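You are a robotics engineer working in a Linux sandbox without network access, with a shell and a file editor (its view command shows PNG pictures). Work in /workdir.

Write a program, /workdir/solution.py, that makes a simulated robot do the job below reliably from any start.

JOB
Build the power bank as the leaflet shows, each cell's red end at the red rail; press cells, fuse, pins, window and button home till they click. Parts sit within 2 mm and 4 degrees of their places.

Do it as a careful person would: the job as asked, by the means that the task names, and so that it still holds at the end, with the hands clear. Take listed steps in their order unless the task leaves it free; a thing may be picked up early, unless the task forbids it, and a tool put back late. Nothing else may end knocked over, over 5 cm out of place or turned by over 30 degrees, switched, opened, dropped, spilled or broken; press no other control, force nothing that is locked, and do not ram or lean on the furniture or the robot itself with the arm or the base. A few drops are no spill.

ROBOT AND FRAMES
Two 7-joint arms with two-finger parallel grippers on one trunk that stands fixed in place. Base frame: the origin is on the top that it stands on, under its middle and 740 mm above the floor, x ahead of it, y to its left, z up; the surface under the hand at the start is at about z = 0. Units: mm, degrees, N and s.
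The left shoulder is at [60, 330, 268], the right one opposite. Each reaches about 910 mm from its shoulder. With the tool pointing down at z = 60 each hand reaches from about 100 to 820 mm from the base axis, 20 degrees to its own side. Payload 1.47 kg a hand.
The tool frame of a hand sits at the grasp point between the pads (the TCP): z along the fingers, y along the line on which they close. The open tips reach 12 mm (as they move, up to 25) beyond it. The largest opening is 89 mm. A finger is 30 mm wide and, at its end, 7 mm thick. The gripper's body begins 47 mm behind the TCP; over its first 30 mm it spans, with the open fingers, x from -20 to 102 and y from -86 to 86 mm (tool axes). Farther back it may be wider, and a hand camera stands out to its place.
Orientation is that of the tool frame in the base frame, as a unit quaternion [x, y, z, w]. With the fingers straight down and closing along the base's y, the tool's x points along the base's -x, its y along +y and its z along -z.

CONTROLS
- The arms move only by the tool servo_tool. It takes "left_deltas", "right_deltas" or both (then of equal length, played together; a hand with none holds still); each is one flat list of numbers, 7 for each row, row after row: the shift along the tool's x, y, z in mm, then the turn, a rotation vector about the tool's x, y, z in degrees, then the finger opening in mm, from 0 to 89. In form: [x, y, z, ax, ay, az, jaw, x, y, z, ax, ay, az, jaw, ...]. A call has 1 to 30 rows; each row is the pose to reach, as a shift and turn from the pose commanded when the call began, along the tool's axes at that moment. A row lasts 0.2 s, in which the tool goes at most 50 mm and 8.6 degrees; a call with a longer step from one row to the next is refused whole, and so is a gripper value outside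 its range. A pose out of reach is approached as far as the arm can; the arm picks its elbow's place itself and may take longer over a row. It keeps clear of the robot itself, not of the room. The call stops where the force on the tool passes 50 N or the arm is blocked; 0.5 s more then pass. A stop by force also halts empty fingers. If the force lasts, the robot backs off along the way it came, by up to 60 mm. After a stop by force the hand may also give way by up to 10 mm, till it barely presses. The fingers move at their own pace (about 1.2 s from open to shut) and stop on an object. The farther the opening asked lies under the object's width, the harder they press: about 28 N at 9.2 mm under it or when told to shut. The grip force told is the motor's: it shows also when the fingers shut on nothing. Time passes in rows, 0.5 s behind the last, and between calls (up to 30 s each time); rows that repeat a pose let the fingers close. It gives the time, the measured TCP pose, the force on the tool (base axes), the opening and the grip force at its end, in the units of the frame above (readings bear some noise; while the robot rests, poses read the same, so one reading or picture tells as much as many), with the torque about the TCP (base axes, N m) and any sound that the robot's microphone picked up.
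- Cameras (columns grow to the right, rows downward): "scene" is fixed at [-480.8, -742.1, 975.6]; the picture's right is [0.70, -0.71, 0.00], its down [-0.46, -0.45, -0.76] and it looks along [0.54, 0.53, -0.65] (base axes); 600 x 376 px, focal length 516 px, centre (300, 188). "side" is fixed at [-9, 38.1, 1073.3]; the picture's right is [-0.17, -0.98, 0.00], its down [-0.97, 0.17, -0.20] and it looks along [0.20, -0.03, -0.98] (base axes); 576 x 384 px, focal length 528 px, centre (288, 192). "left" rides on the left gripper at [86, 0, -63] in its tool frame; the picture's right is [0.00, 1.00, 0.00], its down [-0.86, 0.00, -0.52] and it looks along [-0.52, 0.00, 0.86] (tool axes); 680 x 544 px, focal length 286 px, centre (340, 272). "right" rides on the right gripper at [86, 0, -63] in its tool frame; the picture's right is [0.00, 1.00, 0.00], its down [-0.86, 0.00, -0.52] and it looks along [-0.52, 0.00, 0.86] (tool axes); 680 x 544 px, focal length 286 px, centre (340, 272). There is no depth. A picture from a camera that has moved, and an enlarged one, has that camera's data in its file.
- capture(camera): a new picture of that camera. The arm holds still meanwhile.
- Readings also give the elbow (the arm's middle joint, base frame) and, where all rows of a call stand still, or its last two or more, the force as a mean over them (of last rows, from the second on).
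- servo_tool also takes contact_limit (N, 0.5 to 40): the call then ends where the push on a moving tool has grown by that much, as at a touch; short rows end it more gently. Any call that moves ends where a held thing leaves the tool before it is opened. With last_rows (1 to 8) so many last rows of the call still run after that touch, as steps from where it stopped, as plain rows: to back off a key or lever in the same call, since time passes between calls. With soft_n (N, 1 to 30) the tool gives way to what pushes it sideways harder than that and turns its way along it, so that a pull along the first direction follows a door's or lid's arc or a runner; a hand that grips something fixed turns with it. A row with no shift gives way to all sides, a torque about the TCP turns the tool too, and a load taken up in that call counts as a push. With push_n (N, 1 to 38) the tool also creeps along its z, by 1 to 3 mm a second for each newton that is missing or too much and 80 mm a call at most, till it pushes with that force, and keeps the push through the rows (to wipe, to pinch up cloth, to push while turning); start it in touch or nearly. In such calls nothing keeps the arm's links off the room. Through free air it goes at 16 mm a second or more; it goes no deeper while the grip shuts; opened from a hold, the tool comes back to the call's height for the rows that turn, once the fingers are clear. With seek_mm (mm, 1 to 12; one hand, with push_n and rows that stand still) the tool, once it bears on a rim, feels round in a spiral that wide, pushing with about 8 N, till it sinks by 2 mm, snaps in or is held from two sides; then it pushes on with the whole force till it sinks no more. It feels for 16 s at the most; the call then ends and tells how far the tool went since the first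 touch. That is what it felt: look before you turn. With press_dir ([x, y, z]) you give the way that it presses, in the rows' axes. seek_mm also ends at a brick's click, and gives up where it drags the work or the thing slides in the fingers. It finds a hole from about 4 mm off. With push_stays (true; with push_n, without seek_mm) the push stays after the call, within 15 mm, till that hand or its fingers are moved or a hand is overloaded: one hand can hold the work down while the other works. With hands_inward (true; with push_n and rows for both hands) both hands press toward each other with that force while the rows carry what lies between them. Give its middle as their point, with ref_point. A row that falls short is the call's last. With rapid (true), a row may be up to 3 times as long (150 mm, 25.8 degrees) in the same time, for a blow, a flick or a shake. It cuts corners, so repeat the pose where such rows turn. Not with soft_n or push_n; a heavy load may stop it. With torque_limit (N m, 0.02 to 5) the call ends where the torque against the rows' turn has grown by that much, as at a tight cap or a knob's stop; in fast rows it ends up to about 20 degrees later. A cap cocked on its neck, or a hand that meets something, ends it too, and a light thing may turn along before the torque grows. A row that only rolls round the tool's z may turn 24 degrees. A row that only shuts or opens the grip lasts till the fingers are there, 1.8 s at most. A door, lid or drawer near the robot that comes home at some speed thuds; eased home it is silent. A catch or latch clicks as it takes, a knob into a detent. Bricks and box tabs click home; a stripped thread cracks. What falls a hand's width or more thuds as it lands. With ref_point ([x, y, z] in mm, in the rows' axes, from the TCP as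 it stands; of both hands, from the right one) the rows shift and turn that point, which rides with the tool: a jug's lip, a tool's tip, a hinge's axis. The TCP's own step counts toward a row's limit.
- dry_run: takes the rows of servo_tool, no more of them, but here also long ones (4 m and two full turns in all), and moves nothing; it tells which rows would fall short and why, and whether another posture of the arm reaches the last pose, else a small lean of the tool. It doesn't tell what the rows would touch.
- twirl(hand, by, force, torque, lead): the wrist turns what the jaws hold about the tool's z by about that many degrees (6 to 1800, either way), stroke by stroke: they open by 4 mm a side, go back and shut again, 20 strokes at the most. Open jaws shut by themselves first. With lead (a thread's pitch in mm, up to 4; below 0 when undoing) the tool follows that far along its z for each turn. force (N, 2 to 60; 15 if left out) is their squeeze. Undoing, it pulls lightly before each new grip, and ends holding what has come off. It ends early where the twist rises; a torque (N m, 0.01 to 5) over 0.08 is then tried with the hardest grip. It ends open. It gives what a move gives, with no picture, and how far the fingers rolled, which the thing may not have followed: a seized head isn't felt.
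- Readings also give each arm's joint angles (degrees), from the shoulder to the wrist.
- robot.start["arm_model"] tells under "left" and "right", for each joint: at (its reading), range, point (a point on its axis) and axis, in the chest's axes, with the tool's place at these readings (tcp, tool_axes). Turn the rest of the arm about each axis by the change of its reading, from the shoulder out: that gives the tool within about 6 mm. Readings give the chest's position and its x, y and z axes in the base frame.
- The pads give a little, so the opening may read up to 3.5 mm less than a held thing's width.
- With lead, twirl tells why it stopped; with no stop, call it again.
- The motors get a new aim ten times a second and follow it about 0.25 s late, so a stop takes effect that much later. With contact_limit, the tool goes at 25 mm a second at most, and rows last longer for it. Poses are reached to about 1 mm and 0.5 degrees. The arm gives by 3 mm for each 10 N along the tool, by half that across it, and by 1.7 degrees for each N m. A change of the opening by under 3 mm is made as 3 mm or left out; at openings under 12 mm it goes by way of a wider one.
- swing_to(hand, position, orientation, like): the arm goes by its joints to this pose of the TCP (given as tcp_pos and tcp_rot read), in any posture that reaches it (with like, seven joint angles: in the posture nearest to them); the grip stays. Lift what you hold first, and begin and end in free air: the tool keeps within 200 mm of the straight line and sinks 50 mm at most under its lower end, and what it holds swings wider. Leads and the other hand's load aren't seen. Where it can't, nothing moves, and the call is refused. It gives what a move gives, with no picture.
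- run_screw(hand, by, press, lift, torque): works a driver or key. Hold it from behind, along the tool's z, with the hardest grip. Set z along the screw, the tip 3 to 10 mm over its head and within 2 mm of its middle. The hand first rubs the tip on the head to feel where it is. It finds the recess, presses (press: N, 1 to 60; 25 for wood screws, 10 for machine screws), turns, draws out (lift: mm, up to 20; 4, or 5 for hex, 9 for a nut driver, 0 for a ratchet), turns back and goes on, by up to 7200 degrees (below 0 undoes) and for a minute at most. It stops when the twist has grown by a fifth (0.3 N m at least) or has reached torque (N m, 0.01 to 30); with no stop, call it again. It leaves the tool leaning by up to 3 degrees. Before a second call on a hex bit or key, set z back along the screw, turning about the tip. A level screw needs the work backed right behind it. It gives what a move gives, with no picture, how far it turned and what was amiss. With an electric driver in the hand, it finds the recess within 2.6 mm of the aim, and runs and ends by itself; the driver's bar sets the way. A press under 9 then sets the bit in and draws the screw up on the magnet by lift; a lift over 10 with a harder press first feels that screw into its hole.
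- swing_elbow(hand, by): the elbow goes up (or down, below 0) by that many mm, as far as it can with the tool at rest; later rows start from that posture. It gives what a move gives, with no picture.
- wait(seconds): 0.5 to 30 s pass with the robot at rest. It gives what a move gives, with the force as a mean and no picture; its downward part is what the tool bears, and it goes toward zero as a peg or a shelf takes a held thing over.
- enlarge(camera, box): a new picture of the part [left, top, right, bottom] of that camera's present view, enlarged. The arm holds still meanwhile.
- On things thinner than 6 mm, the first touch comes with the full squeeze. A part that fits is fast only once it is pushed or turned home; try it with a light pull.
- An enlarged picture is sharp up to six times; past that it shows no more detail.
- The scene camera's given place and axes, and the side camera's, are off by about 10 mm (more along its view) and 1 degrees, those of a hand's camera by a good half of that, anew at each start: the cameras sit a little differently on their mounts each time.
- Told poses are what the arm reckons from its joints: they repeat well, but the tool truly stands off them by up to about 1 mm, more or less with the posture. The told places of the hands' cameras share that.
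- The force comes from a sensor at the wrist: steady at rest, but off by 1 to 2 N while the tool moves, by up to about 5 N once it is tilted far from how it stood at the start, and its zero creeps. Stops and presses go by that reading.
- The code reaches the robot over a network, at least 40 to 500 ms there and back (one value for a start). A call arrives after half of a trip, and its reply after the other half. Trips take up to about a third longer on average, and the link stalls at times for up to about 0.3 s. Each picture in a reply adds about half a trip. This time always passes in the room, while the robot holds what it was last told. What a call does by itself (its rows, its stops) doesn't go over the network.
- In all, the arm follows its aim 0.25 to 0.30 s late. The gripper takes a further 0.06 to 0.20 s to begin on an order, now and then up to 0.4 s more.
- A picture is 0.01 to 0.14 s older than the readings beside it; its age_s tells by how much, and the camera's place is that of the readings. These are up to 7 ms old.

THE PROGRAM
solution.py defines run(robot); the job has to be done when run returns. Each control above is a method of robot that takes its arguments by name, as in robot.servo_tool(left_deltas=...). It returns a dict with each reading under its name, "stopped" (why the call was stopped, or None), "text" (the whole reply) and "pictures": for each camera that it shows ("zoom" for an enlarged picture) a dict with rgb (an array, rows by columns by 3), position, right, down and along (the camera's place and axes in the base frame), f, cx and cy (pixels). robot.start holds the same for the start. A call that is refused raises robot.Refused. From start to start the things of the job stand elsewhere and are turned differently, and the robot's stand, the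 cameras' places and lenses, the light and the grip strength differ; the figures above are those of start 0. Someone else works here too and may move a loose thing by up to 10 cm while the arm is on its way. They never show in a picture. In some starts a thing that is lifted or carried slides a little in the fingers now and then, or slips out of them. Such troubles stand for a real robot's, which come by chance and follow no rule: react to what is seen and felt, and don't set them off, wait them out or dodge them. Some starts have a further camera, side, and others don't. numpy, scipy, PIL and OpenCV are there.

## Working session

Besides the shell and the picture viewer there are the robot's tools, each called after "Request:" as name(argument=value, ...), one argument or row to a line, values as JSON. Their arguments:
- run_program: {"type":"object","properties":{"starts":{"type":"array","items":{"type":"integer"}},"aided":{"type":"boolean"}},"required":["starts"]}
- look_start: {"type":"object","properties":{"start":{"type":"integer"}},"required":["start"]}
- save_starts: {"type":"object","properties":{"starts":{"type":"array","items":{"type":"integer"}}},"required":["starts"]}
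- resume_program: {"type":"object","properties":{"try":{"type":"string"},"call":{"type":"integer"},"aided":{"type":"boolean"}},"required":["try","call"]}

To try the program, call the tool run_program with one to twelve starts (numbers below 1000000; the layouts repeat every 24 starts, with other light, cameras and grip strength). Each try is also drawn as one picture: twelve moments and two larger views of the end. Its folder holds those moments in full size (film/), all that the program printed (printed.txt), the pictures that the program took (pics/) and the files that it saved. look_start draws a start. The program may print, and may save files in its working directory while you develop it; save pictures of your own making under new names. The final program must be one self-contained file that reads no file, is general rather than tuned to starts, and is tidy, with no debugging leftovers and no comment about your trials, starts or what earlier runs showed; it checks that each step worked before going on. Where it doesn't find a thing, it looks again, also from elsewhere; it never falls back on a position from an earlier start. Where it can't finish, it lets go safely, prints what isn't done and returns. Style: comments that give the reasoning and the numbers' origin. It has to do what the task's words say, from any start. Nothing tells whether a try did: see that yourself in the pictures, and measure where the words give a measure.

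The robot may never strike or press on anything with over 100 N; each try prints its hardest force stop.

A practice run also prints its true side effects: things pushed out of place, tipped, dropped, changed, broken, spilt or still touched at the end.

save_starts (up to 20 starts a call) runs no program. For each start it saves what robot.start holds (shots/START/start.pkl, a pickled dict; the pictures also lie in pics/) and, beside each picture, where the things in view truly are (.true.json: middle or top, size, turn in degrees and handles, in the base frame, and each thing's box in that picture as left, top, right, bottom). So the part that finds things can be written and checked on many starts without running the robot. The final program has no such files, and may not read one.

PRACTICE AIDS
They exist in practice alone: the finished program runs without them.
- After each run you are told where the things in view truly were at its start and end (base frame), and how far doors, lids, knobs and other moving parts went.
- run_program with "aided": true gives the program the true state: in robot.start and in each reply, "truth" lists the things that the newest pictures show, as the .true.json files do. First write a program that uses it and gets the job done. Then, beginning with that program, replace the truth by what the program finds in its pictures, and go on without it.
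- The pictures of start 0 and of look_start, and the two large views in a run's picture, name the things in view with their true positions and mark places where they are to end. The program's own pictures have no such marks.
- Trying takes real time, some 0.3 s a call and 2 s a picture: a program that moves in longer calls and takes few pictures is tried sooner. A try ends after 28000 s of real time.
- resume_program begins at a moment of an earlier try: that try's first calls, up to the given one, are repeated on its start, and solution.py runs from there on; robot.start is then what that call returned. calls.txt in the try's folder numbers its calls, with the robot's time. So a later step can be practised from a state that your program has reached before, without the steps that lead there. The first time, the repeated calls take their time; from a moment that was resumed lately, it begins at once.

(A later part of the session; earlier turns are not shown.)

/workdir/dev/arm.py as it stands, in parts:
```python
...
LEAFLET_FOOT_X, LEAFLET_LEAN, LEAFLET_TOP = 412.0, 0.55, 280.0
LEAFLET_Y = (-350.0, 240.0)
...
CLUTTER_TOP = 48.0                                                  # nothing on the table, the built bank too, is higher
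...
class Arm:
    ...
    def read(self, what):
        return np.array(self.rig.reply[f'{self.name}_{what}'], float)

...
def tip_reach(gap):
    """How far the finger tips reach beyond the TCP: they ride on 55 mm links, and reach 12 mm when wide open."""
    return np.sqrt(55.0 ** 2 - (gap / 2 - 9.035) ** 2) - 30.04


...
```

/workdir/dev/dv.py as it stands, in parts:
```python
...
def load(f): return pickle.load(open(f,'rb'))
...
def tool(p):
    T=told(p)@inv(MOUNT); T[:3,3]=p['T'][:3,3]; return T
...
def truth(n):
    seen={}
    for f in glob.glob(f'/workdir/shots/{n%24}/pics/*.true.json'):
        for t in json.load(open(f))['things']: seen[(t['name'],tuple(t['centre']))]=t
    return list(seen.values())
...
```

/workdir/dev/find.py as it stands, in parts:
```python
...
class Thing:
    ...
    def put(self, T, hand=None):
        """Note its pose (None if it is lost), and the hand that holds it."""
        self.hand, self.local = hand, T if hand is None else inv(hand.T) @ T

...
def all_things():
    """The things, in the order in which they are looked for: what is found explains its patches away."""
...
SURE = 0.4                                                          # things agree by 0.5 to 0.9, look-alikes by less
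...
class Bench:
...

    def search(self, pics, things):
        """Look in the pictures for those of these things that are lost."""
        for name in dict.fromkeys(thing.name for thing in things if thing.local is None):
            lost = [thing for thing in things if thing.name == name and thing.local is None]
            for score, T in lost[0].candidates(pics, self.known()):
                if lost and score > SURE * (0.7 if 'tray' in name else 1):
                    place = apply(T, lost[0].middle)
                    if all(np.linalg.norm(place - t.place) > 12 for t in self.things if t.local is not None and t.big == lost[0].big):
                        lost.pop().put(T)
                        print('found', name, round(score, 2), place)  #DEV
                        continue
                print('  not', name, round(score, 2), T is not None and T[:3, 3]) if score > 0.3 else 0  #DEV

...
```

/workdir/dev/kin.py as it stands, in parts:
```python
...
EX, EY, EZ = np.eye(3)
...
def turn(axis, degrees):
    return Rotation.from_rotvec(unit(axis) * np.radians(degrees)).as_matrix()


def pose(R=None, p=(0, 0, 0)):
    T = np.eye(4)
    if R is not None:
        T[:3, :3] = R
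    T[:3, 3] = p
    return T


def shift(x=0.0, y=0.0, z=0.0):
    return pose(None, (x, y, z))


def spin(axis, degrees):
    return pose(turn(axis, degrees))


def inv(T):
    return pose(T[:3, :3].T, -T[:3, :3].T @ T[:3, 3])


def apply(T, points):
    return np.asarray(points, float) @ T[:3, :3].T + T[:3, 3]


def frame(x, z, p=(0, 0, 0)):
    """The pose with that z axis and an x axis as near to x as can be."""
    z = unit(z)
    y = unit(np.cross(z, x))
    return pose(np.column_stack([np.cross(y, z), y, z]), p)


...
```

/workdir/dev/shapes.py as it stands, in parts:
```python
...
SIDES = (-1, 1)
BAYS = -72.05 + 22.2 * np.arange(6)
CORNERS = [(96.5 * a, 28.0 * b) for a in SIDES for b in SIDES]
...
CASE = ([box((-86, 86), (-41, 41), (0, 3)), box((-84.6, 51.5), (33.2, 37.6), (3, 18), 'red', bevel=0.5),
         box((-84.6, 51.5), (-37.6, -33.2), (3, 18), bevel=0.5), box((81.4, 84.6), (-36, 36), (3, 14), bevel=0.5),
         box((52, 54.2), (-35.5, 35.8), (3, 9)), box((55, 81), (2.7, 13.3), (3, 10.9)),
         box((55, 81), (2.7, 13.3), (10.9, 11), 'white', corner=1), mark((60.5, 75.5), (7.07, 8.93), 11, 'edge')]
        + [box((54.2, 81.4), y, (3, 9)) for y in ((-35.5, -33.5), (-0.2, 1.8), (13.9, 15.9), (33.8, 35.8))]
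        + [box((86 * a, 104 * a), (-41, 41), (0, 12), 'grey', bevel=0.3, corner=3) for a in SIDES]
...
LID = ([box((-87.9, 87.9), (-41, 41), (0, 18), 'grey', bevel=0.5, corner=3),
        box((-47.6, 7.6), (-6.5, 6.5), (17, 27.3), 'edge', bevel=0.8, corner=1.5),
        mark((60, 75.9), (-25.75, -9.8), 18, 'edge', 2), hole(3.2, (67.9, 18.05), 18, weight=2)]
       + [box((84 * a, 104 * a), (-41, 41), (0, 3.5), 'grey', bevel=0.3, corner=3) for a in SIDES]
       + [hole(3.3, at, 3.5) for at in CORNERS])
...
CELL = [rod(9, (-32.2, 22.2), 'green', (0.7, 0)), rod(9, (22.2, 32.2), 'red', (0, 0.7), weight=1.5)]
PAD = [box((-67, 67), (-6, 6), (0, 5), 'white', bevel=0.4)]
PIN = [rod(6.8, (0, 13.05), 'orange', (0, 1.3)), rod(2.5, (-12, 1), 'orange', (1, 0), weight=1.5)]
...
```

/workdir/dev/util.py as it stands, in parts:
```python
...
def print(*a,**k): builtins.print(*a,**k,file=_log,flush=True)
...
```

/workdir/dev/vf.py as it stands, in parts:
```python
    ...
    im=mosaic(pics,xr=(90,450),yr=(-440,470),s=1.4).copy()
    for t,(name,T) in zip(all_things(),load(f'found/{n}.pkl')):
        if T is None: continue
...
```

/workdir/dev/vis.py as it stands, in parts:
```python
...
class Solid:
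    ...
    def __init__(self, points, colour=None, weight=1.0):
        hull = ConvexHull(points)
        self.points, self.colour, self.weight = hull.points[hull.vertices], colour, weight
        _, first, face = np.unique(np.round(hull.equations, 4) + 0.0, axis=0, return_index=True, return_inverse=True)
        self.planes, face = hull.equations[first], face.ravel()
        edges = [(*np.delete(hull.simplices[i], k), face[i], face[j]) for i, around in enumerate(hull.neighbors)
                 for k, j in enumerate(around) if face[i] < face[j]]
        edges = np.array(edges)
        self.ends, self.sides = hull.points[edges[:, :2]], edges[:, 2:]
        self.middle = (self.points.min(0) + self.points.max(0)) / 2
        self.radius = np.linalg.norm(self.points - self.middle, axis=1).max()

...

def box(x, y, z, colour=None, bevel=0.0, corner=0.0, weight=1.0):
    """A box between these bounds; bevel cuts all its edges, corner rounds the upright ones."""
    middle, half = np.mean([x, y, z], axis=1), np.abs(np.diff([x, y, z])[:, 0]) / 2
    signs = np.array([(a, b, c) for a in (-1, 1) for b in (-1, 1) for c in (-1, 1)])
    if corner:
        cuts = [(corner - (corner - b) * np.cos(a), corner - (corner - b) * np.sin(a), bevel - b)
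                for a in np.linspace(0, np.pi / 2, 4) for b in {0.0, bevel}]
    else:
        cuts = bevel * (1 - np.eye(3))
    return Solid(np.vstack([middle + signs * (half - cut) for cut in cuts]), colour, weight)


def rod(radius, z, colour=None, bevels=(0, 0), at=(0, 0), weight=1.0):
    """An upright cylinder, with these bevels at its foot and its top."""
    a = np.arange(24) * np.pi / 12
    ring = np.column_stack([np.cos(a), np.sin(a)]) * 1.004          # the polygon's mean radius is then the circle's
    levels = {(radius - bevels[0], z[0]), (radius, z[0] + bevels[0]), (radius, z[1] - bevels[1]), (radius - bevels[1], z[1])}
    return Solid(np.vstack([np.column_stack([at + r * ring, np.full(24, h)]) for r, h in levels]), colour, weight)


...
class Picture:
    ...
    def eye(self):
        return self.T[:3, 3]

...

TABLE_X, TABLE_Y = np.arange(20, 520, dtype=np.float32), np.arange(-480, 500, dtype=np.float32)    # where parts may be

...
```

```bash
cd /workdir/dev; python3 - <<'E'
import re
def sub(f,a,b,n=1):
    s=open(f).read(); assert a in s,(f,a); open(f,'w').write(s.replace(a,b,n))
sub('vis.py',"""        self.middle = (self.points.min(0) + self.points.max(0)) / 2
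""","""        self.low, self.high = self.points.min(axis=0), self.points.max(axis=0)
        self.middle = (self.low + self.high) / 2
""")
sub('vis.py',"""def box(x, y, z,""","""def gaps(points, things, most):
    \"\"\"For sets of points (sets, points, 3): how near each set comes to each piece of these (solids, pose) that any
    comes nearer than most. Below 0 is inside.\"\"\"
    found = [np.full(len(points), float(most))]
    for solids, T in things:
        local = apply(inv(T), points)
        low, high = local.min(axis=(0, 1), initial=np.inf) - most, local.max(axis=(0, 1), initial=-np.inf) + most
        for s in solids:
            if (s.low < high).all() and (s.high > low).all():
                near = (np.abs(local - s.middle) < s.high - s.middle + most).all(axis=2)
                gap = np.full(near.shape, float(most))
                gap[near] = (local[near] @ s.planes[:, :3].T + s.planes[:, 3]).max(axis=1)
                found.append(np.minimum(gap.min(axis=1), most))
    return np.array(found)


def box(x, y, z,""")
sub('vis.py',"np.arange(20, 520,","np.arange(20, 480,")
sub('shapes.py',"PAD = [box((-67, 67), (-6, 6), (0, 5), 'white', bevel=0.4)]",
"PAD = [box((-63, 63), (-6, 6), (0, 5), 'white')] + [box((63 * a, 67 * a), (-6, 6), (0, 5), 'white', weight=4) for a in SIDES]")
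sub('find.py',"""                if lost and score > SURE * (0.7 if 'tray' in name else 1):
                    place = apply(T, lost[0].middle)
                    if all(np.linalg.norm(place - t.place) > 12 for t in self.things if t.local is not None and t.big == lost[0].big):
                        lost.pop().put(T)
                        print('found', name, round(score, 2), place)  #DEV
                        continue
""","""                if lost and score > SURE * (0.7 if 'tray' in name else 1) and self.possible(lost[0], T):
                    print('found', name, round(score, 2), apply(T, lost[0].middle))  #DEV
                    lost.pop().put(T)
                    continue
""")
sub('find.py',"""    def search(self, pics, things):""","""    def possible(self, thing, T):
        \"\"\"Whether a thing can be there: not inside another, and not in the leaflet, which shows pictures of them all.\"\"\"
        x, y, _ = place = apply(T, thing.middle)
        if x > LEAFLET_FOOT_X + 12 and LEAFLET_Y[0] < y < LEAFLET_Y[1]:
            return False
        if thing.big:
            return all(np.linalg.norm(place - t.place) > 12 for t in self.things if t.local is not None and t.big and 'tray' in t.name + thing.name and 'lid' not in (t.name, thing.name))
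        return gaps(place[None, None], self.known(thing), 5).min() > 1.5

    def search(self, pics, things):""")
E
python3 - <<'E'
s=open('/workdir/dev/find.py').read()
a=s.index("        if thing.big:\n            return all"); b=s.index("        return gaps(place")
s=s[:a]+"""        if thing.big:
            return all(np.linalg.norm(place - t.place) > 60 for t in self.things if t.local is not None and 'tray' in t.name and 'tray' in thing.name)
"""+s[b:]
open('/workdir/dev/find.py','w').write(s)
E
cat > grip.py <<'E'
#IMPORTS
from find import *
#END
from collections import namedtuple

# A grip is the box between the two pads in the part's frame, the axis along which they close, and a cost.
Grip = namedtuple('Grip', 'x y z axis cost')
# homes: where the part goes in the case. entry: how high above there it first meets the case. drop: from how high above
# there it may be let go. top: where it is pressed, above its home; None if it is only laid in.
Fitting = namedtuple('Fitting', 'grips homes entry drop top')
FITTINGS = {
    'board': Fitting([Grip((-12, -4), (-15.9, 15.8), (3, 14.5), 1, 0), Grip((-13, 13), (-15, 15), (0, 8.5), 0, 0)],
                     [shift(67.9, -16.85, 3)], 11, 3.5, None),
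    'torch': Fitting([Grip((-12, 12), (-7.9, 7.9), (0.5, 14.5), 1, 0), Grip((-13, 13), (-7, 7), (0.5, 14.5), 0, 2)],
                     [shift(67.9, 24.9, 3)], 11, 3.5, None),
    'fuse': Fitting([Grip((-9, 9), (-2.6, 2.6), (0, 12.1), 1, 0), Grip((-9.4, 9.4), (-2.6, 2.6), (0, 12.1), 0, 0)],
                    [shift(68, 8, 11)], 6.5, 3, 12.15),
    'cell': Fitting([Grip((-8.5, 8.5), (-4, 4), (-32.2, 32.2), 2, 0), Grip((0, 0), (-9, 9), (-14, 14), 1, 0)],
                    [frame(EX, EY, (x, 0, 12)) for x in BAYS], 15, 13, 9),
    'pad': Fitting([Grip((-14, 14), (-6, 6), (0, 5), 1, 0)], [shift(-16.55, 20 * a, 21) for a in SIDES], 4, 1.5, None),
    'lid': Fitting([Grip((-30, 7), (-6.5, 6.5), (18, 27), 1, 0)], [shift(0, 0, 12)], 13, 0, None),
    'pin': Fitting([Grip((0, 0), (-6.8, 6.8), (0, 12.5), 1, 0), Grip((0, 0), (-2.5, 2.5), (-11.5, 0), 1, 2),
                    Grip((-2, 2), (-1, 1), (-12, 13.05), 2, 8)], [shift(x, y, 15.5) for x, y in CORNERS], 12, 4, 13.05),
    'window': Fitting([Grip((-11, 11), (-11.9, 11.9), (0, 6), 1, 0), Grip((-11.9, 11.9), (-11, 11), (0, 6), 0, 0)],
                      [shift(68, -17.8, 30)], 3, 0, 6.3),
    'button': Fitting([Grip((0, 0), (-7.4, 7.4), (0, 7.5), 1, 0), Grip((0, 0), (-2.95, 2.95), (-5, 0), 1, 2),
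                       Grip((-2, 2), (-1, 1), (-5, 7.9), 2, 8)], [shift(67.9, 18.05, 30)], 5, 1, 7.9)}
ARM_FEET = [([rod(66, (0, 14)), rod(52, (0, 90))], shift(60, 330 * a)) for a in SIDES] + [([rod(60, (0, 90))], np.eye(4))]

# Grasps that differ only by a shift of the part between the pads: its poses in the tool frame, and their costs.
Grasps = namedtuple('Grasps', 'width local costs')
# Those grasps with the part at one pose: the tool's poses, their costs, and for a home the heights of letting go.
Way = namedtuple('Way', 'grasps tools costs drops home', defaults=(None, None))


def opening(width):
    """How wide the fingers stand round a part: 3 mm clear on each side, and not under the 12 mm that they reach directly."""
    return max(width + 6.0, 12.5)


@functools.lru_cache(None)
def hand_points(width):
    """Points on the outside of the room that the hand takes up as it closes on that width. They are 4 mm apart, so
    that nothing slips between them."""
    def rim(half, corner, end, back):
        points = [(half - corner + corner * np.cos(a), end - corner + corner * np.sin(a)) for a in (0, np.pi / 4, np.pi / 2)]
        points += [(half, z) for z in np.arange(end - corner - 4, end - back, -4)] + [(x, end) for x in np.arange(1.7, half - corner - 1, 3.5)]
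        return [(a * x, z) for x, z in points for a in SIDES]

    tip, shut, wide = tip_reach(max(width - 2, 0)), width / 2, opening(width) / 2
    layers = [(rim(14.7, 2.9, tip - 1.2, 12), [shut + 0.3]), (rim(16, 3.8, tip, 36), np.linspace(shut + 2, wide + 7, 3)),
              (rim(7.8, 5.5, tip - 7.9, 24), [wide + 10.5, wide + 14]), (rim(19, 2, tip - 37, 4), [wide + 12, wide + 24]),
              ([(x, -47) for x in range(-20, 103, 15)], [0, 25]), ([(x, -47) for x in (-20, 0, 20)], [wide + 30, wide + 42])]
    return np.array([(x, a * y, z) for outline, ys in layers for x, z in outline for y in ys for a in SIDES])


def tightness(gap):
    """The cost of passing something by this gap. Places are known to half a mm, so 3 mm are plenty."""
    return np.where(gap > 0.45, 2 * np.maximum(3 - gap, 0) ** 2, np.inf)


def crowding(tools, width, things):
    """What speaks against the hand closing at each of these poses, among these things on the table."""
    points = hand_points(width) @ tools[:, :3, :3].transpose(0, 2, 1) + tools[:, None, :3, 3]
    cost = tightness(points[..., 2].min(axis=1))
    ok = np.isfinite(cost)
    if ok.any():
        points = points[ok][:, points[ok, :, 2].min(axis=0) < CLUTTER_TOP + 10]
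        cost[ok] += tightness(gaps(points, things, 3)).sum(axis=0)
    return cost


@functools.lru_cache(None)
def all_grasps(part):
    """The grasps that a part offers: for each grip the approaches all round, 15 degrees apart, the camera on either side."""
    found = []
    for grip in FITTINGS[part.name].grips:
        bounds, across = np.array(grip[:3], float), np.eye(3)[grip.axis]
        width, middle = np.ptp(bounds[grip.axis]), bounds.mean(axis=1)
        bounds[grip.axis] = middle[grip.axis]
        face = np.unique(np.stack(np.meshgrid(*[np.linspace(a, b, 9) for a, b in bounds]), axis=-1).reshape(-1, 3), axis=0)
        wider = [s for s in part.solids if np.abs((s.points - middle) @ across).max() > width / 2 + 1]
        tip = tip_reach(width - 2)
        rolls = range(0, 360, 15) if part.period else [0] if grip.axis == 2 else range(0, 181, 15)
        for roll, side in [(roll, side) for roll in rolls for side in SIDES]:
            z = turn(across, roll) @ (EX if grip.axis == 2 else -EZ)
            R = np.array([np.cross(side * across, z), side * across, z]).round(6)
            first = ((face - middle) @ z).min()
            local = np.array([pose(R, (x, 0, tip - 1.2 - bite - first) - R @ middle)
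                              for x in (0, -3, 3, -6, 6, -9, 9, -12, 12, -14.3, 14.3, -17, 17, -20, 20) for bite in (2.3, 3.1, 4, 5, 6.5, 8, 10, 12)])
            x, _, z = np.moveaxis(face @ R.T + local[:, None, :3, 3], 2, 0)
            inside = np.minimum.reduce([14.7 - np.abs(x), tip - 1.2 - z, (11.8 + tip - np.abs(x) - z) / np.sqrt(2)])     # the pad's outline
            bite, covered = inside.max(axis=1), inside > 0
            centre = (x * covered).sum(axis=1) / np.maximum(covered.sum(axis=1), 1)
            lever = np.abs(centre - (R @ part.middle)[0] - local[:, 0, 3])
            costs = grip.cost + np.where(bite > 1.6, 2 * np.maximum(5 - bite, 0) ** 2, np.inf) + 0.15 * np.abs(centre) + 0.2 * lever + 4 * (1 - covered.mean(axis=1))
            costs += 0.3 * tightness(gaps((hand_points(width) - local[:, None, :3, 3]) @ R, [(wider, np.eye(4))], 3)).sum(axis=0)
            ok = np.isfinite(costs)
            if ok.any():
                found.append(Grasps(width, local[ok], costs[ok]))
    return found


def way(grasps, T, things, steepest=50):
    """The grasps on a part at pose T; None if the hand has no room or leans by more than steepest degrees."""
    R = T[:3, :3] @ grasps.local[0, :3, :3].T
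    lean, roll = np.degrees(np.arccos(np.clip(-R[2, 2], -1, 1))), np.degrees(np.arcsin(min(abs(R[2, 1]), 1)))
    if lean > steepest or roll > 35:
        return None
    tools = T @ np.linalg.inv(grasps.local)
    costs = grasps.costs + (lean / 15) ** 2 + (roll / 8) ** 2 + crowding(tools, grasps.width, things)
    return Way(grasps, tools, costs) if np.isfinite(costs).any() else None


def pickings(part, choice, things):
    """The ways to take up a part where it lies, by these grasps. A round part is the same at any turn about its axis."""
    poses = [part.T]
    if not part.period:
        level = frame(EZ if abs(part.T[2, 2]) < 0.95 else EX, part.T[:3, 2], part.T[:3, 3])
        poses = [level @ spin(EZ, a) for a in range(0, 360, 15)]
    return [w for grasps in choice for T in poses if (w := way(grasps, T, things))]


def placings(part, choice, case, homes, things):
    """The ways to set a part into these homes of the case by these grasps, each let go as low as the fingers allow.
    What is pressed into a hole has to be held straight."""
    fitting, found = FITTINGS[part.name], []
    steepest = 32 if part.name in ('cell', 'pad', 'lid') else 8
    drops = np.linspace(0, fitting.drop, int(np.ceil(fitting.drop / 2)) + 1)
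    for grasps, home, angle in [(g, h, a) for g in choice for h in homes for a in range(0, 360, part.period or 15 * (1 + (part.name != 'cell')))]:
        seat = home @ spin(EZ, angle)
        ways = [way(grasps, case @ shift(z=drop) @ seat, things, steepest) for drop in drops]
        if any(ways):
            costs = np.array([w.costs + 1.5 * drop if w else np.inf + grasps.costs for w, drop in zip(ways, drops)])
            found.append(Way(grasps, case @ seat @ np.linalg.inv(grasps.local), costs.min(axis=0) - grasps.costs, drops[costs.argmin(axis=0)], seat))
    return found


def heights(grasps):
    """How low and how high the finger plates reach along the part's z axis, for each grasp."""
    tip = tip_reach(grasps.width - 2)
    z = (np.array([(x, 0, h) for x in (-16, 16) for h in (tip, tip - 40)]) - grasps.local[:, None, :3, 3]) @ grasps.local[0, :3, 2]
    return z.min(axis=1), z.max(axis=1)


def gives(grasps):
    """Whether a hand with these grasps leaves the part's top to the other: it comes from below, or from the side with
    its camera below."""
    x, _, z = grasps.local[0, :3, 2]
    return x < -0.985 or z > 0.985


def sharing(giving, taking):
    """What speaks against each pair of two hands' grasps on one part; the second hand takes it from above."""
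    return tightness(heights(taking)[0] - heights(giving)[1][:, None] - 0.2)


def run_to(tool, height=CLUTTER_TOP + 12):
    """The tool's poses for coming down along its axis, from above everything on the table."""
    back = max((height + 8 - apply(tool, (0, 0, 25))[2]) / -tool[2, 2], 20)
    return [tool @ shift(z=-back), tool]


def spheres_round(part):
    """Spheres that cover a held part, in the tool frame."""
    low, high = part.points.min(axis=0), part.points.max(axis=0)
    counts = np.ceil((high - low) / 42).astype(int)
    size = (high - low) / counts
    return [(apply(part.local, low + size * np.add(k, 0.5)), np.linalg.norm(size) / 2) for k in np.ndindex(*counts)]
E
cat > tg.py <<'E'
from dv import *
from grip import *
import time
n=int(sys.argv[1]); things=all_things()
for t,(name,T) in zip(things,load(f'found/{n}.pkl')): t.put(T)
case=things[0]
for part in things[3:]:
    t0=time.time(); G=all_grasps(part); t1=time.time()
    known=[(t.solids,t.T) for t in things if t is not part and t.T is not None]+ARM_FEET
    P=pickings(part,G,known); t2=time.time()
    F=placings(part,G,case.T,FITTINGS[part.name].homes[:1],[(CASE,case.T)]+([(LID,case.T@shift(z=12))] if part.name in('pin','window','button') else [])); t3=time.time()
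    print(part.name,len(G),len(P),len(F),'time',np.round([t1-t0,t2-t1,t3-t2],1),'up',part.T[2,2].round(2))
    d=sorted([((p.costs+f.costs).min(),(p.costs+f.costs).argmin(),p,f) for p in P for f in F if p.grasps is f.grasps],key=lambda a:a[0])
    for c,k,p,f in d[:1]+[e for e in d if e[2].grasps.width!=d[0][2].grasps.width][:1]: print('   direct',round(c,1),p.grasps.width,p.grasps.local[k,:3,3],'hold',p.grasps.costs[k].round(1),'pick',p.costs[k].round(1),'drop',f.drops[k])
    if not d or not np.isfinite(d[0][0]):
        h=[(m.min(),np.unravel_index(m.argmin(),m.shape),p,f) for p in P if gives(p.grasps) for f in F for m in [p.costs[:,None]+f.costs+f.grasps.costs+sharing(p.grasps,f.grasps)]]
        for c,(k,l),p,f in sorted(h,key=lambda a:a[0])[:1]: print('   handover',round(c,1),p.grasps.width,p.grasps.local[k,:3,3],p.grasps.costs[k].round(1),p.costs[k].round(1),'->',f.grasps.width,f.grasps.local[l,:3,3],f.grasps.costs[l].round(1),f.drops[l])
        print('   any',min([p.costs.min() for p in P] or [None]))
E
export OMP_NUM_THREADS=1 OPENBLAS_NUM_THREADS=1; timeout 300 python3 tg.py 1
```

```text
lid 24 14 10 time [0.6 0.2 0. ] up 1.0
   direct 3.6 13.0 [ 5.5   0.   45.65] hold 3.6 pick 3.6 drop 0.0
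pad 48 12 20 time [0.2 0.4 0.5] up 1.0
   direct 5.1 12.0 [ 0.    0.   24.61] hold 3.1 pick 5.0 drop 0.0
pad 48 12 20 time [0.2 0.4 0.5] up 0.99
   direct 4.2 12.0 [ 0.    0.   23.61] hold 0.5 pick 2.0 drop 1.5
cell 28 49 24 time [0.1 1.3 5.3] up -0.01
   direct 13.5 64.4 [ 0.   0.  23.6] hold 5.1 pick 5.1 drop 5.571428571428571
   direct 45.1 18.0 [-9.    0.   20.75] hold 12.0 pick 18.2 drop 13.0
cell 28 52 24 time [0.1 2.3 5.7] up 0.0
   direct 13.5 64.4 [ 0.   0.  23.6] hold 5.1 pick 5.1 drop 5.571428571428571
   direct 41.1 18.0 [-6.    0.   20.87] hold 5.3 pick 6.3 drop 13.0
cell 28 38 24 time [0.1 1.9 5.3] up -0.01
   direct 13.5 64.4 [ 0.   0.  23.6] hold 5.1 pick 5.1 drop 5.571428571428571
   direct 48.4 18.0 [ 9.    0.   22.75] hold 16.2 pick 22.1 drop 13.0
cell 28 26 24 time [0.1 2.8 5.2] up -0.01
   direct 13.5 64.4 [ 0.   0.  23.6] hold 5.1 pick 5.1 drop 5.571428571428571
   direct 42.6 18.0 [ 9.    0.   20.87] hold 12.3 pick 14.3 drop 13.0
cell 28 38 24 time [0.1 2.3 5.6] up -0.0
   direct 13.5 64.4 [ 0.   0.  23.6] hold 5.1 pick 5.1 drop 5.571428571428571
   direct 47.1 18.0 [-9.    0.   20.75] hold 12.0 pick 20.3 drop 13.0
cell 28 27 24 time [0.1 2.9 5.4] up 0.0
   direct 13.5 64.4 [ 0.   0.  23.6] hold 5.1 pick 5.1 drop 5.571428571428571
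   direct 41.9 18.0 [-9.    0.   20.87] hold 12.3 pick 13.6 drop 13.0
pin 54 4 4 time [0.3 1.4 1.2] up -0.0
   any 24.047368890508437
pin 54 2 4 time [0.2 1.2 1.2] up -0.01
   any 49.987197942760105
pin 54 48 4 time [0.3 1.  1.2] up -0.4
   handover 28.3 5.0 [-22.75   0.    19.24] 13.5 21.7 -> 13.6 [ 9.    0.   28.16] 2.7 0.0
   any 12.869284485768423
pin 54 73 4 time [0.2 0.6 1.1] up -0.0
   handover 14.1 5.0 [-20.05   0.    18.24] 7.3 7.5 -> 13.6 [ 9.    0.   28.16] 2.7 0.0
   any 1.5336967228609257
button 54 209 24 time [0.3 3.9 0.6] up 1.0
   direct 3.8 14.8 [ 0.   0.  26.2] hold 1.3 pick 1.3 drop 1.0
torch 96 25 2 time [0.3 1.2 0.3] up 1.0
   direct 15.9 15.8 [-3.    0.   34.22] hold 5.3 pick 7.8 drop 3.5
fuse 96 12 4 time [0.3 0.1 0.4] up 0.01
   handover 36.6 18.8 [-10.95   0.    24.06] 20.2 27.8 -> 5.2 [-3.    0.   31.36] 5.1 0.0
   any 23.40431340646989
board 96 23 2 time [0.4 0.5 0.3] up 1.0
   direct 16.1 31.700000000000003 [-4.   -0.05 33.95] hold 8.0 pick 8.0 drop 3.5
window 96 22 16 time [0.3 0.9 0.1] up 1.0
   direct 39.8 23.8 [-20.     0.    26.63] hold 14.0 pick 36.4 drop 0.0
```

```bash
cd /workdir/dev; python3 - <<'E'
def sub(f,a,b,n=1):
    s=open(f).read(); assert a in s,(f,a); open(f,'w').write(s.replace(a,b,n))
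s=open('vis.py').read()
a=s.index("def gaps("); b=s.index("def box(x, y, z,")
s=s[:a]+'''def gaps(points, things, most):
    """For sets of points (sets, points, 3): how near each set comes to each piece of these (solids, pose) that any
    comes nearer than most. Below 0 is inside."""
    found = [np.full(len(points), float(most))]
    low, high = points.min(axis=0), points.max(axis=0)
    centres, spread = (low + high) / 2, np.linalg.norm(high - low, axis=1, keepdims=True) / 2
    for solids, T in things:
        local = apply(inv(T), centres)[:, None]
        outside = np.maximum(np.maximum([s.low for s in solids] - local, local - [s.high for s in solids]), 0)
        near = np.linalg.norm(outside, axis=2) < spread + 1.5 * most
        for k in np.nonzero(near.any(axis=0))[0]:
            planes = (solids[k].planes @ inv(T)).astype(np.float32)
            these = points[:, near[:, k]].astype(np.float32).reshape(-1, 3)
            gap = (planes[:, :3] @ these.T + planes[:, 3:]).max(axis=0).reshape(len(points), -1).min(axis=1)
            found.append(np.minimum(gap, most))
    return np.array(found)


'''+s[b:]
open('vis.py','w').write(s)
sub('grip.py',"""        points = points[ok][:, points[ok, :, 2].min(axis=0) < CLUTTER_TOP + 10]
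        cost[ok] += tightness(gaps(points, things, 3)).sum(axis=0)
""","""        cost[ok] += tightness(gaps(points[ok], things, 3)).sum(axis=0)
""")
s=open('grip.py').read()
a=s.index("def placings("); b=s.index("def heights(")
s=s[:a]+'''def settings(grasps, base, seat, drop, things, steepest):
    """The way to set a part down at base @ seat by these grasps, each let go as low as the fingers allow, or None."""
    drops, costs = np.linspace(drop, 0, int(np.ceil(drop / 2)) + 1), []
    for height in drops:
        found = way(grasps._replace(costs=0 * grasps.costs), base @ shift(z=height) @ seat, things, steepest)
        if found is None:
            break
        costs.append(found.costs + 1.5 * height)
    if costs:
        return Way(grasps, base @ seat @ np.linalg.inv(grasps.local), np.min(costs, axis=0), drops[np.argmin(costs, axis=0)], seat)
    return None


def placings(part, choice, case, homes, things):
    """The ways to set a part into these homes of the case by these grasps."""
    return [w for grasps in choice for home in homes for angle in range(0, 360, part.period or 30)
            if (w := settings(grasps, case, home @ spin(EZ, angle), FITTINGS[part.name].drop, things, 32))]


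'''+s[b:]
open('grip.py','w').write(s)
E
export OMP_NUM_THREADS=1 OPENBLAS_NUM_THREADS=1; timeout 300 python3 tg.py 9 | grep -v "^   any"; python3 -c "
import pickle
for n in range(20): print(n,[T[2,3].round(1) for a,T in pickle.load(open(f'found/{n}.pkl','rb')) if a=='window'],end='; ')
"; cd /workdir/dev; python3 -c "
from dv import *
for n in range(24):
    for t in truth(n):
        if 'window' in t['name'] or 'button' in t['name']: print(n,t)
" | head
```

```text
lid 24 14 10 time [0.2 0.  0. ] up 1.0
   direct 3.6 13.0 [ 5.5   0.   45.65] hold 3.6 pick 3.6 drop 0.0
0 [np.float64(3.1)]; 1 [np.float64(7.6)]; 2 [np.float64(2.2)]; 3 [np.float64(7.0)]; 4 [np.float64(2.8)]; 5 [np.float64(9.8)]; 6 [np.float64(7.8)]; 7 [np.float64(6.6)]; 8 [np.float64(8.7)]; 9 [np.float64(2.4)]; 10 [np.float64(9.5)]; 11 [np.float64(7.5)]; 12 [np.float64(3.2)]; 13 [np.float64(7.5)]; 14 [np.float64(3.0)]; 15 [np.float64(7.9)]; 16 [np.float64(7.7)]; 17 [np.float64(2.5)]; 18 [np.float64(8.2)]; 19 [np.float64(3.1)]; Traceback (most recent call last):
  File "/workdir/dev/tg.py", line 8, in <module>
    t0=time.time(); G=all_grasps(part); t1=time.time()
                      ~~~~~~~~~~^^^^^^
  File "/workdir/dev/grip.py", line 96, in all_grasps
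    costs += 0.3 * tightness(gaps((hand_points(width) - local[:, None, :3, 3]) @ R, [(wider, np.eye(4))], 3)).sum(axis=0)
                             ~~~~^^^^^^^^^^^^^^^^^^^^^^^^^^^^^^^^^^^^^^^^^^^^^^^^^^^^^^^^^^^^^^^^^^^^^^^^^^^
  File "/workdir/dev/vis.py", line 53, in gaps
    outside = np.maximum(np.maximum([s.low for s in solids] - local, local - [s.high for s in solids]), 0)
                                    ~~~~~~~~~~~~~~~~~~~~~~~~^~~~~~~
ValueError: operands could not be broadcast together with shapes (0,) (368,1,3) 
```

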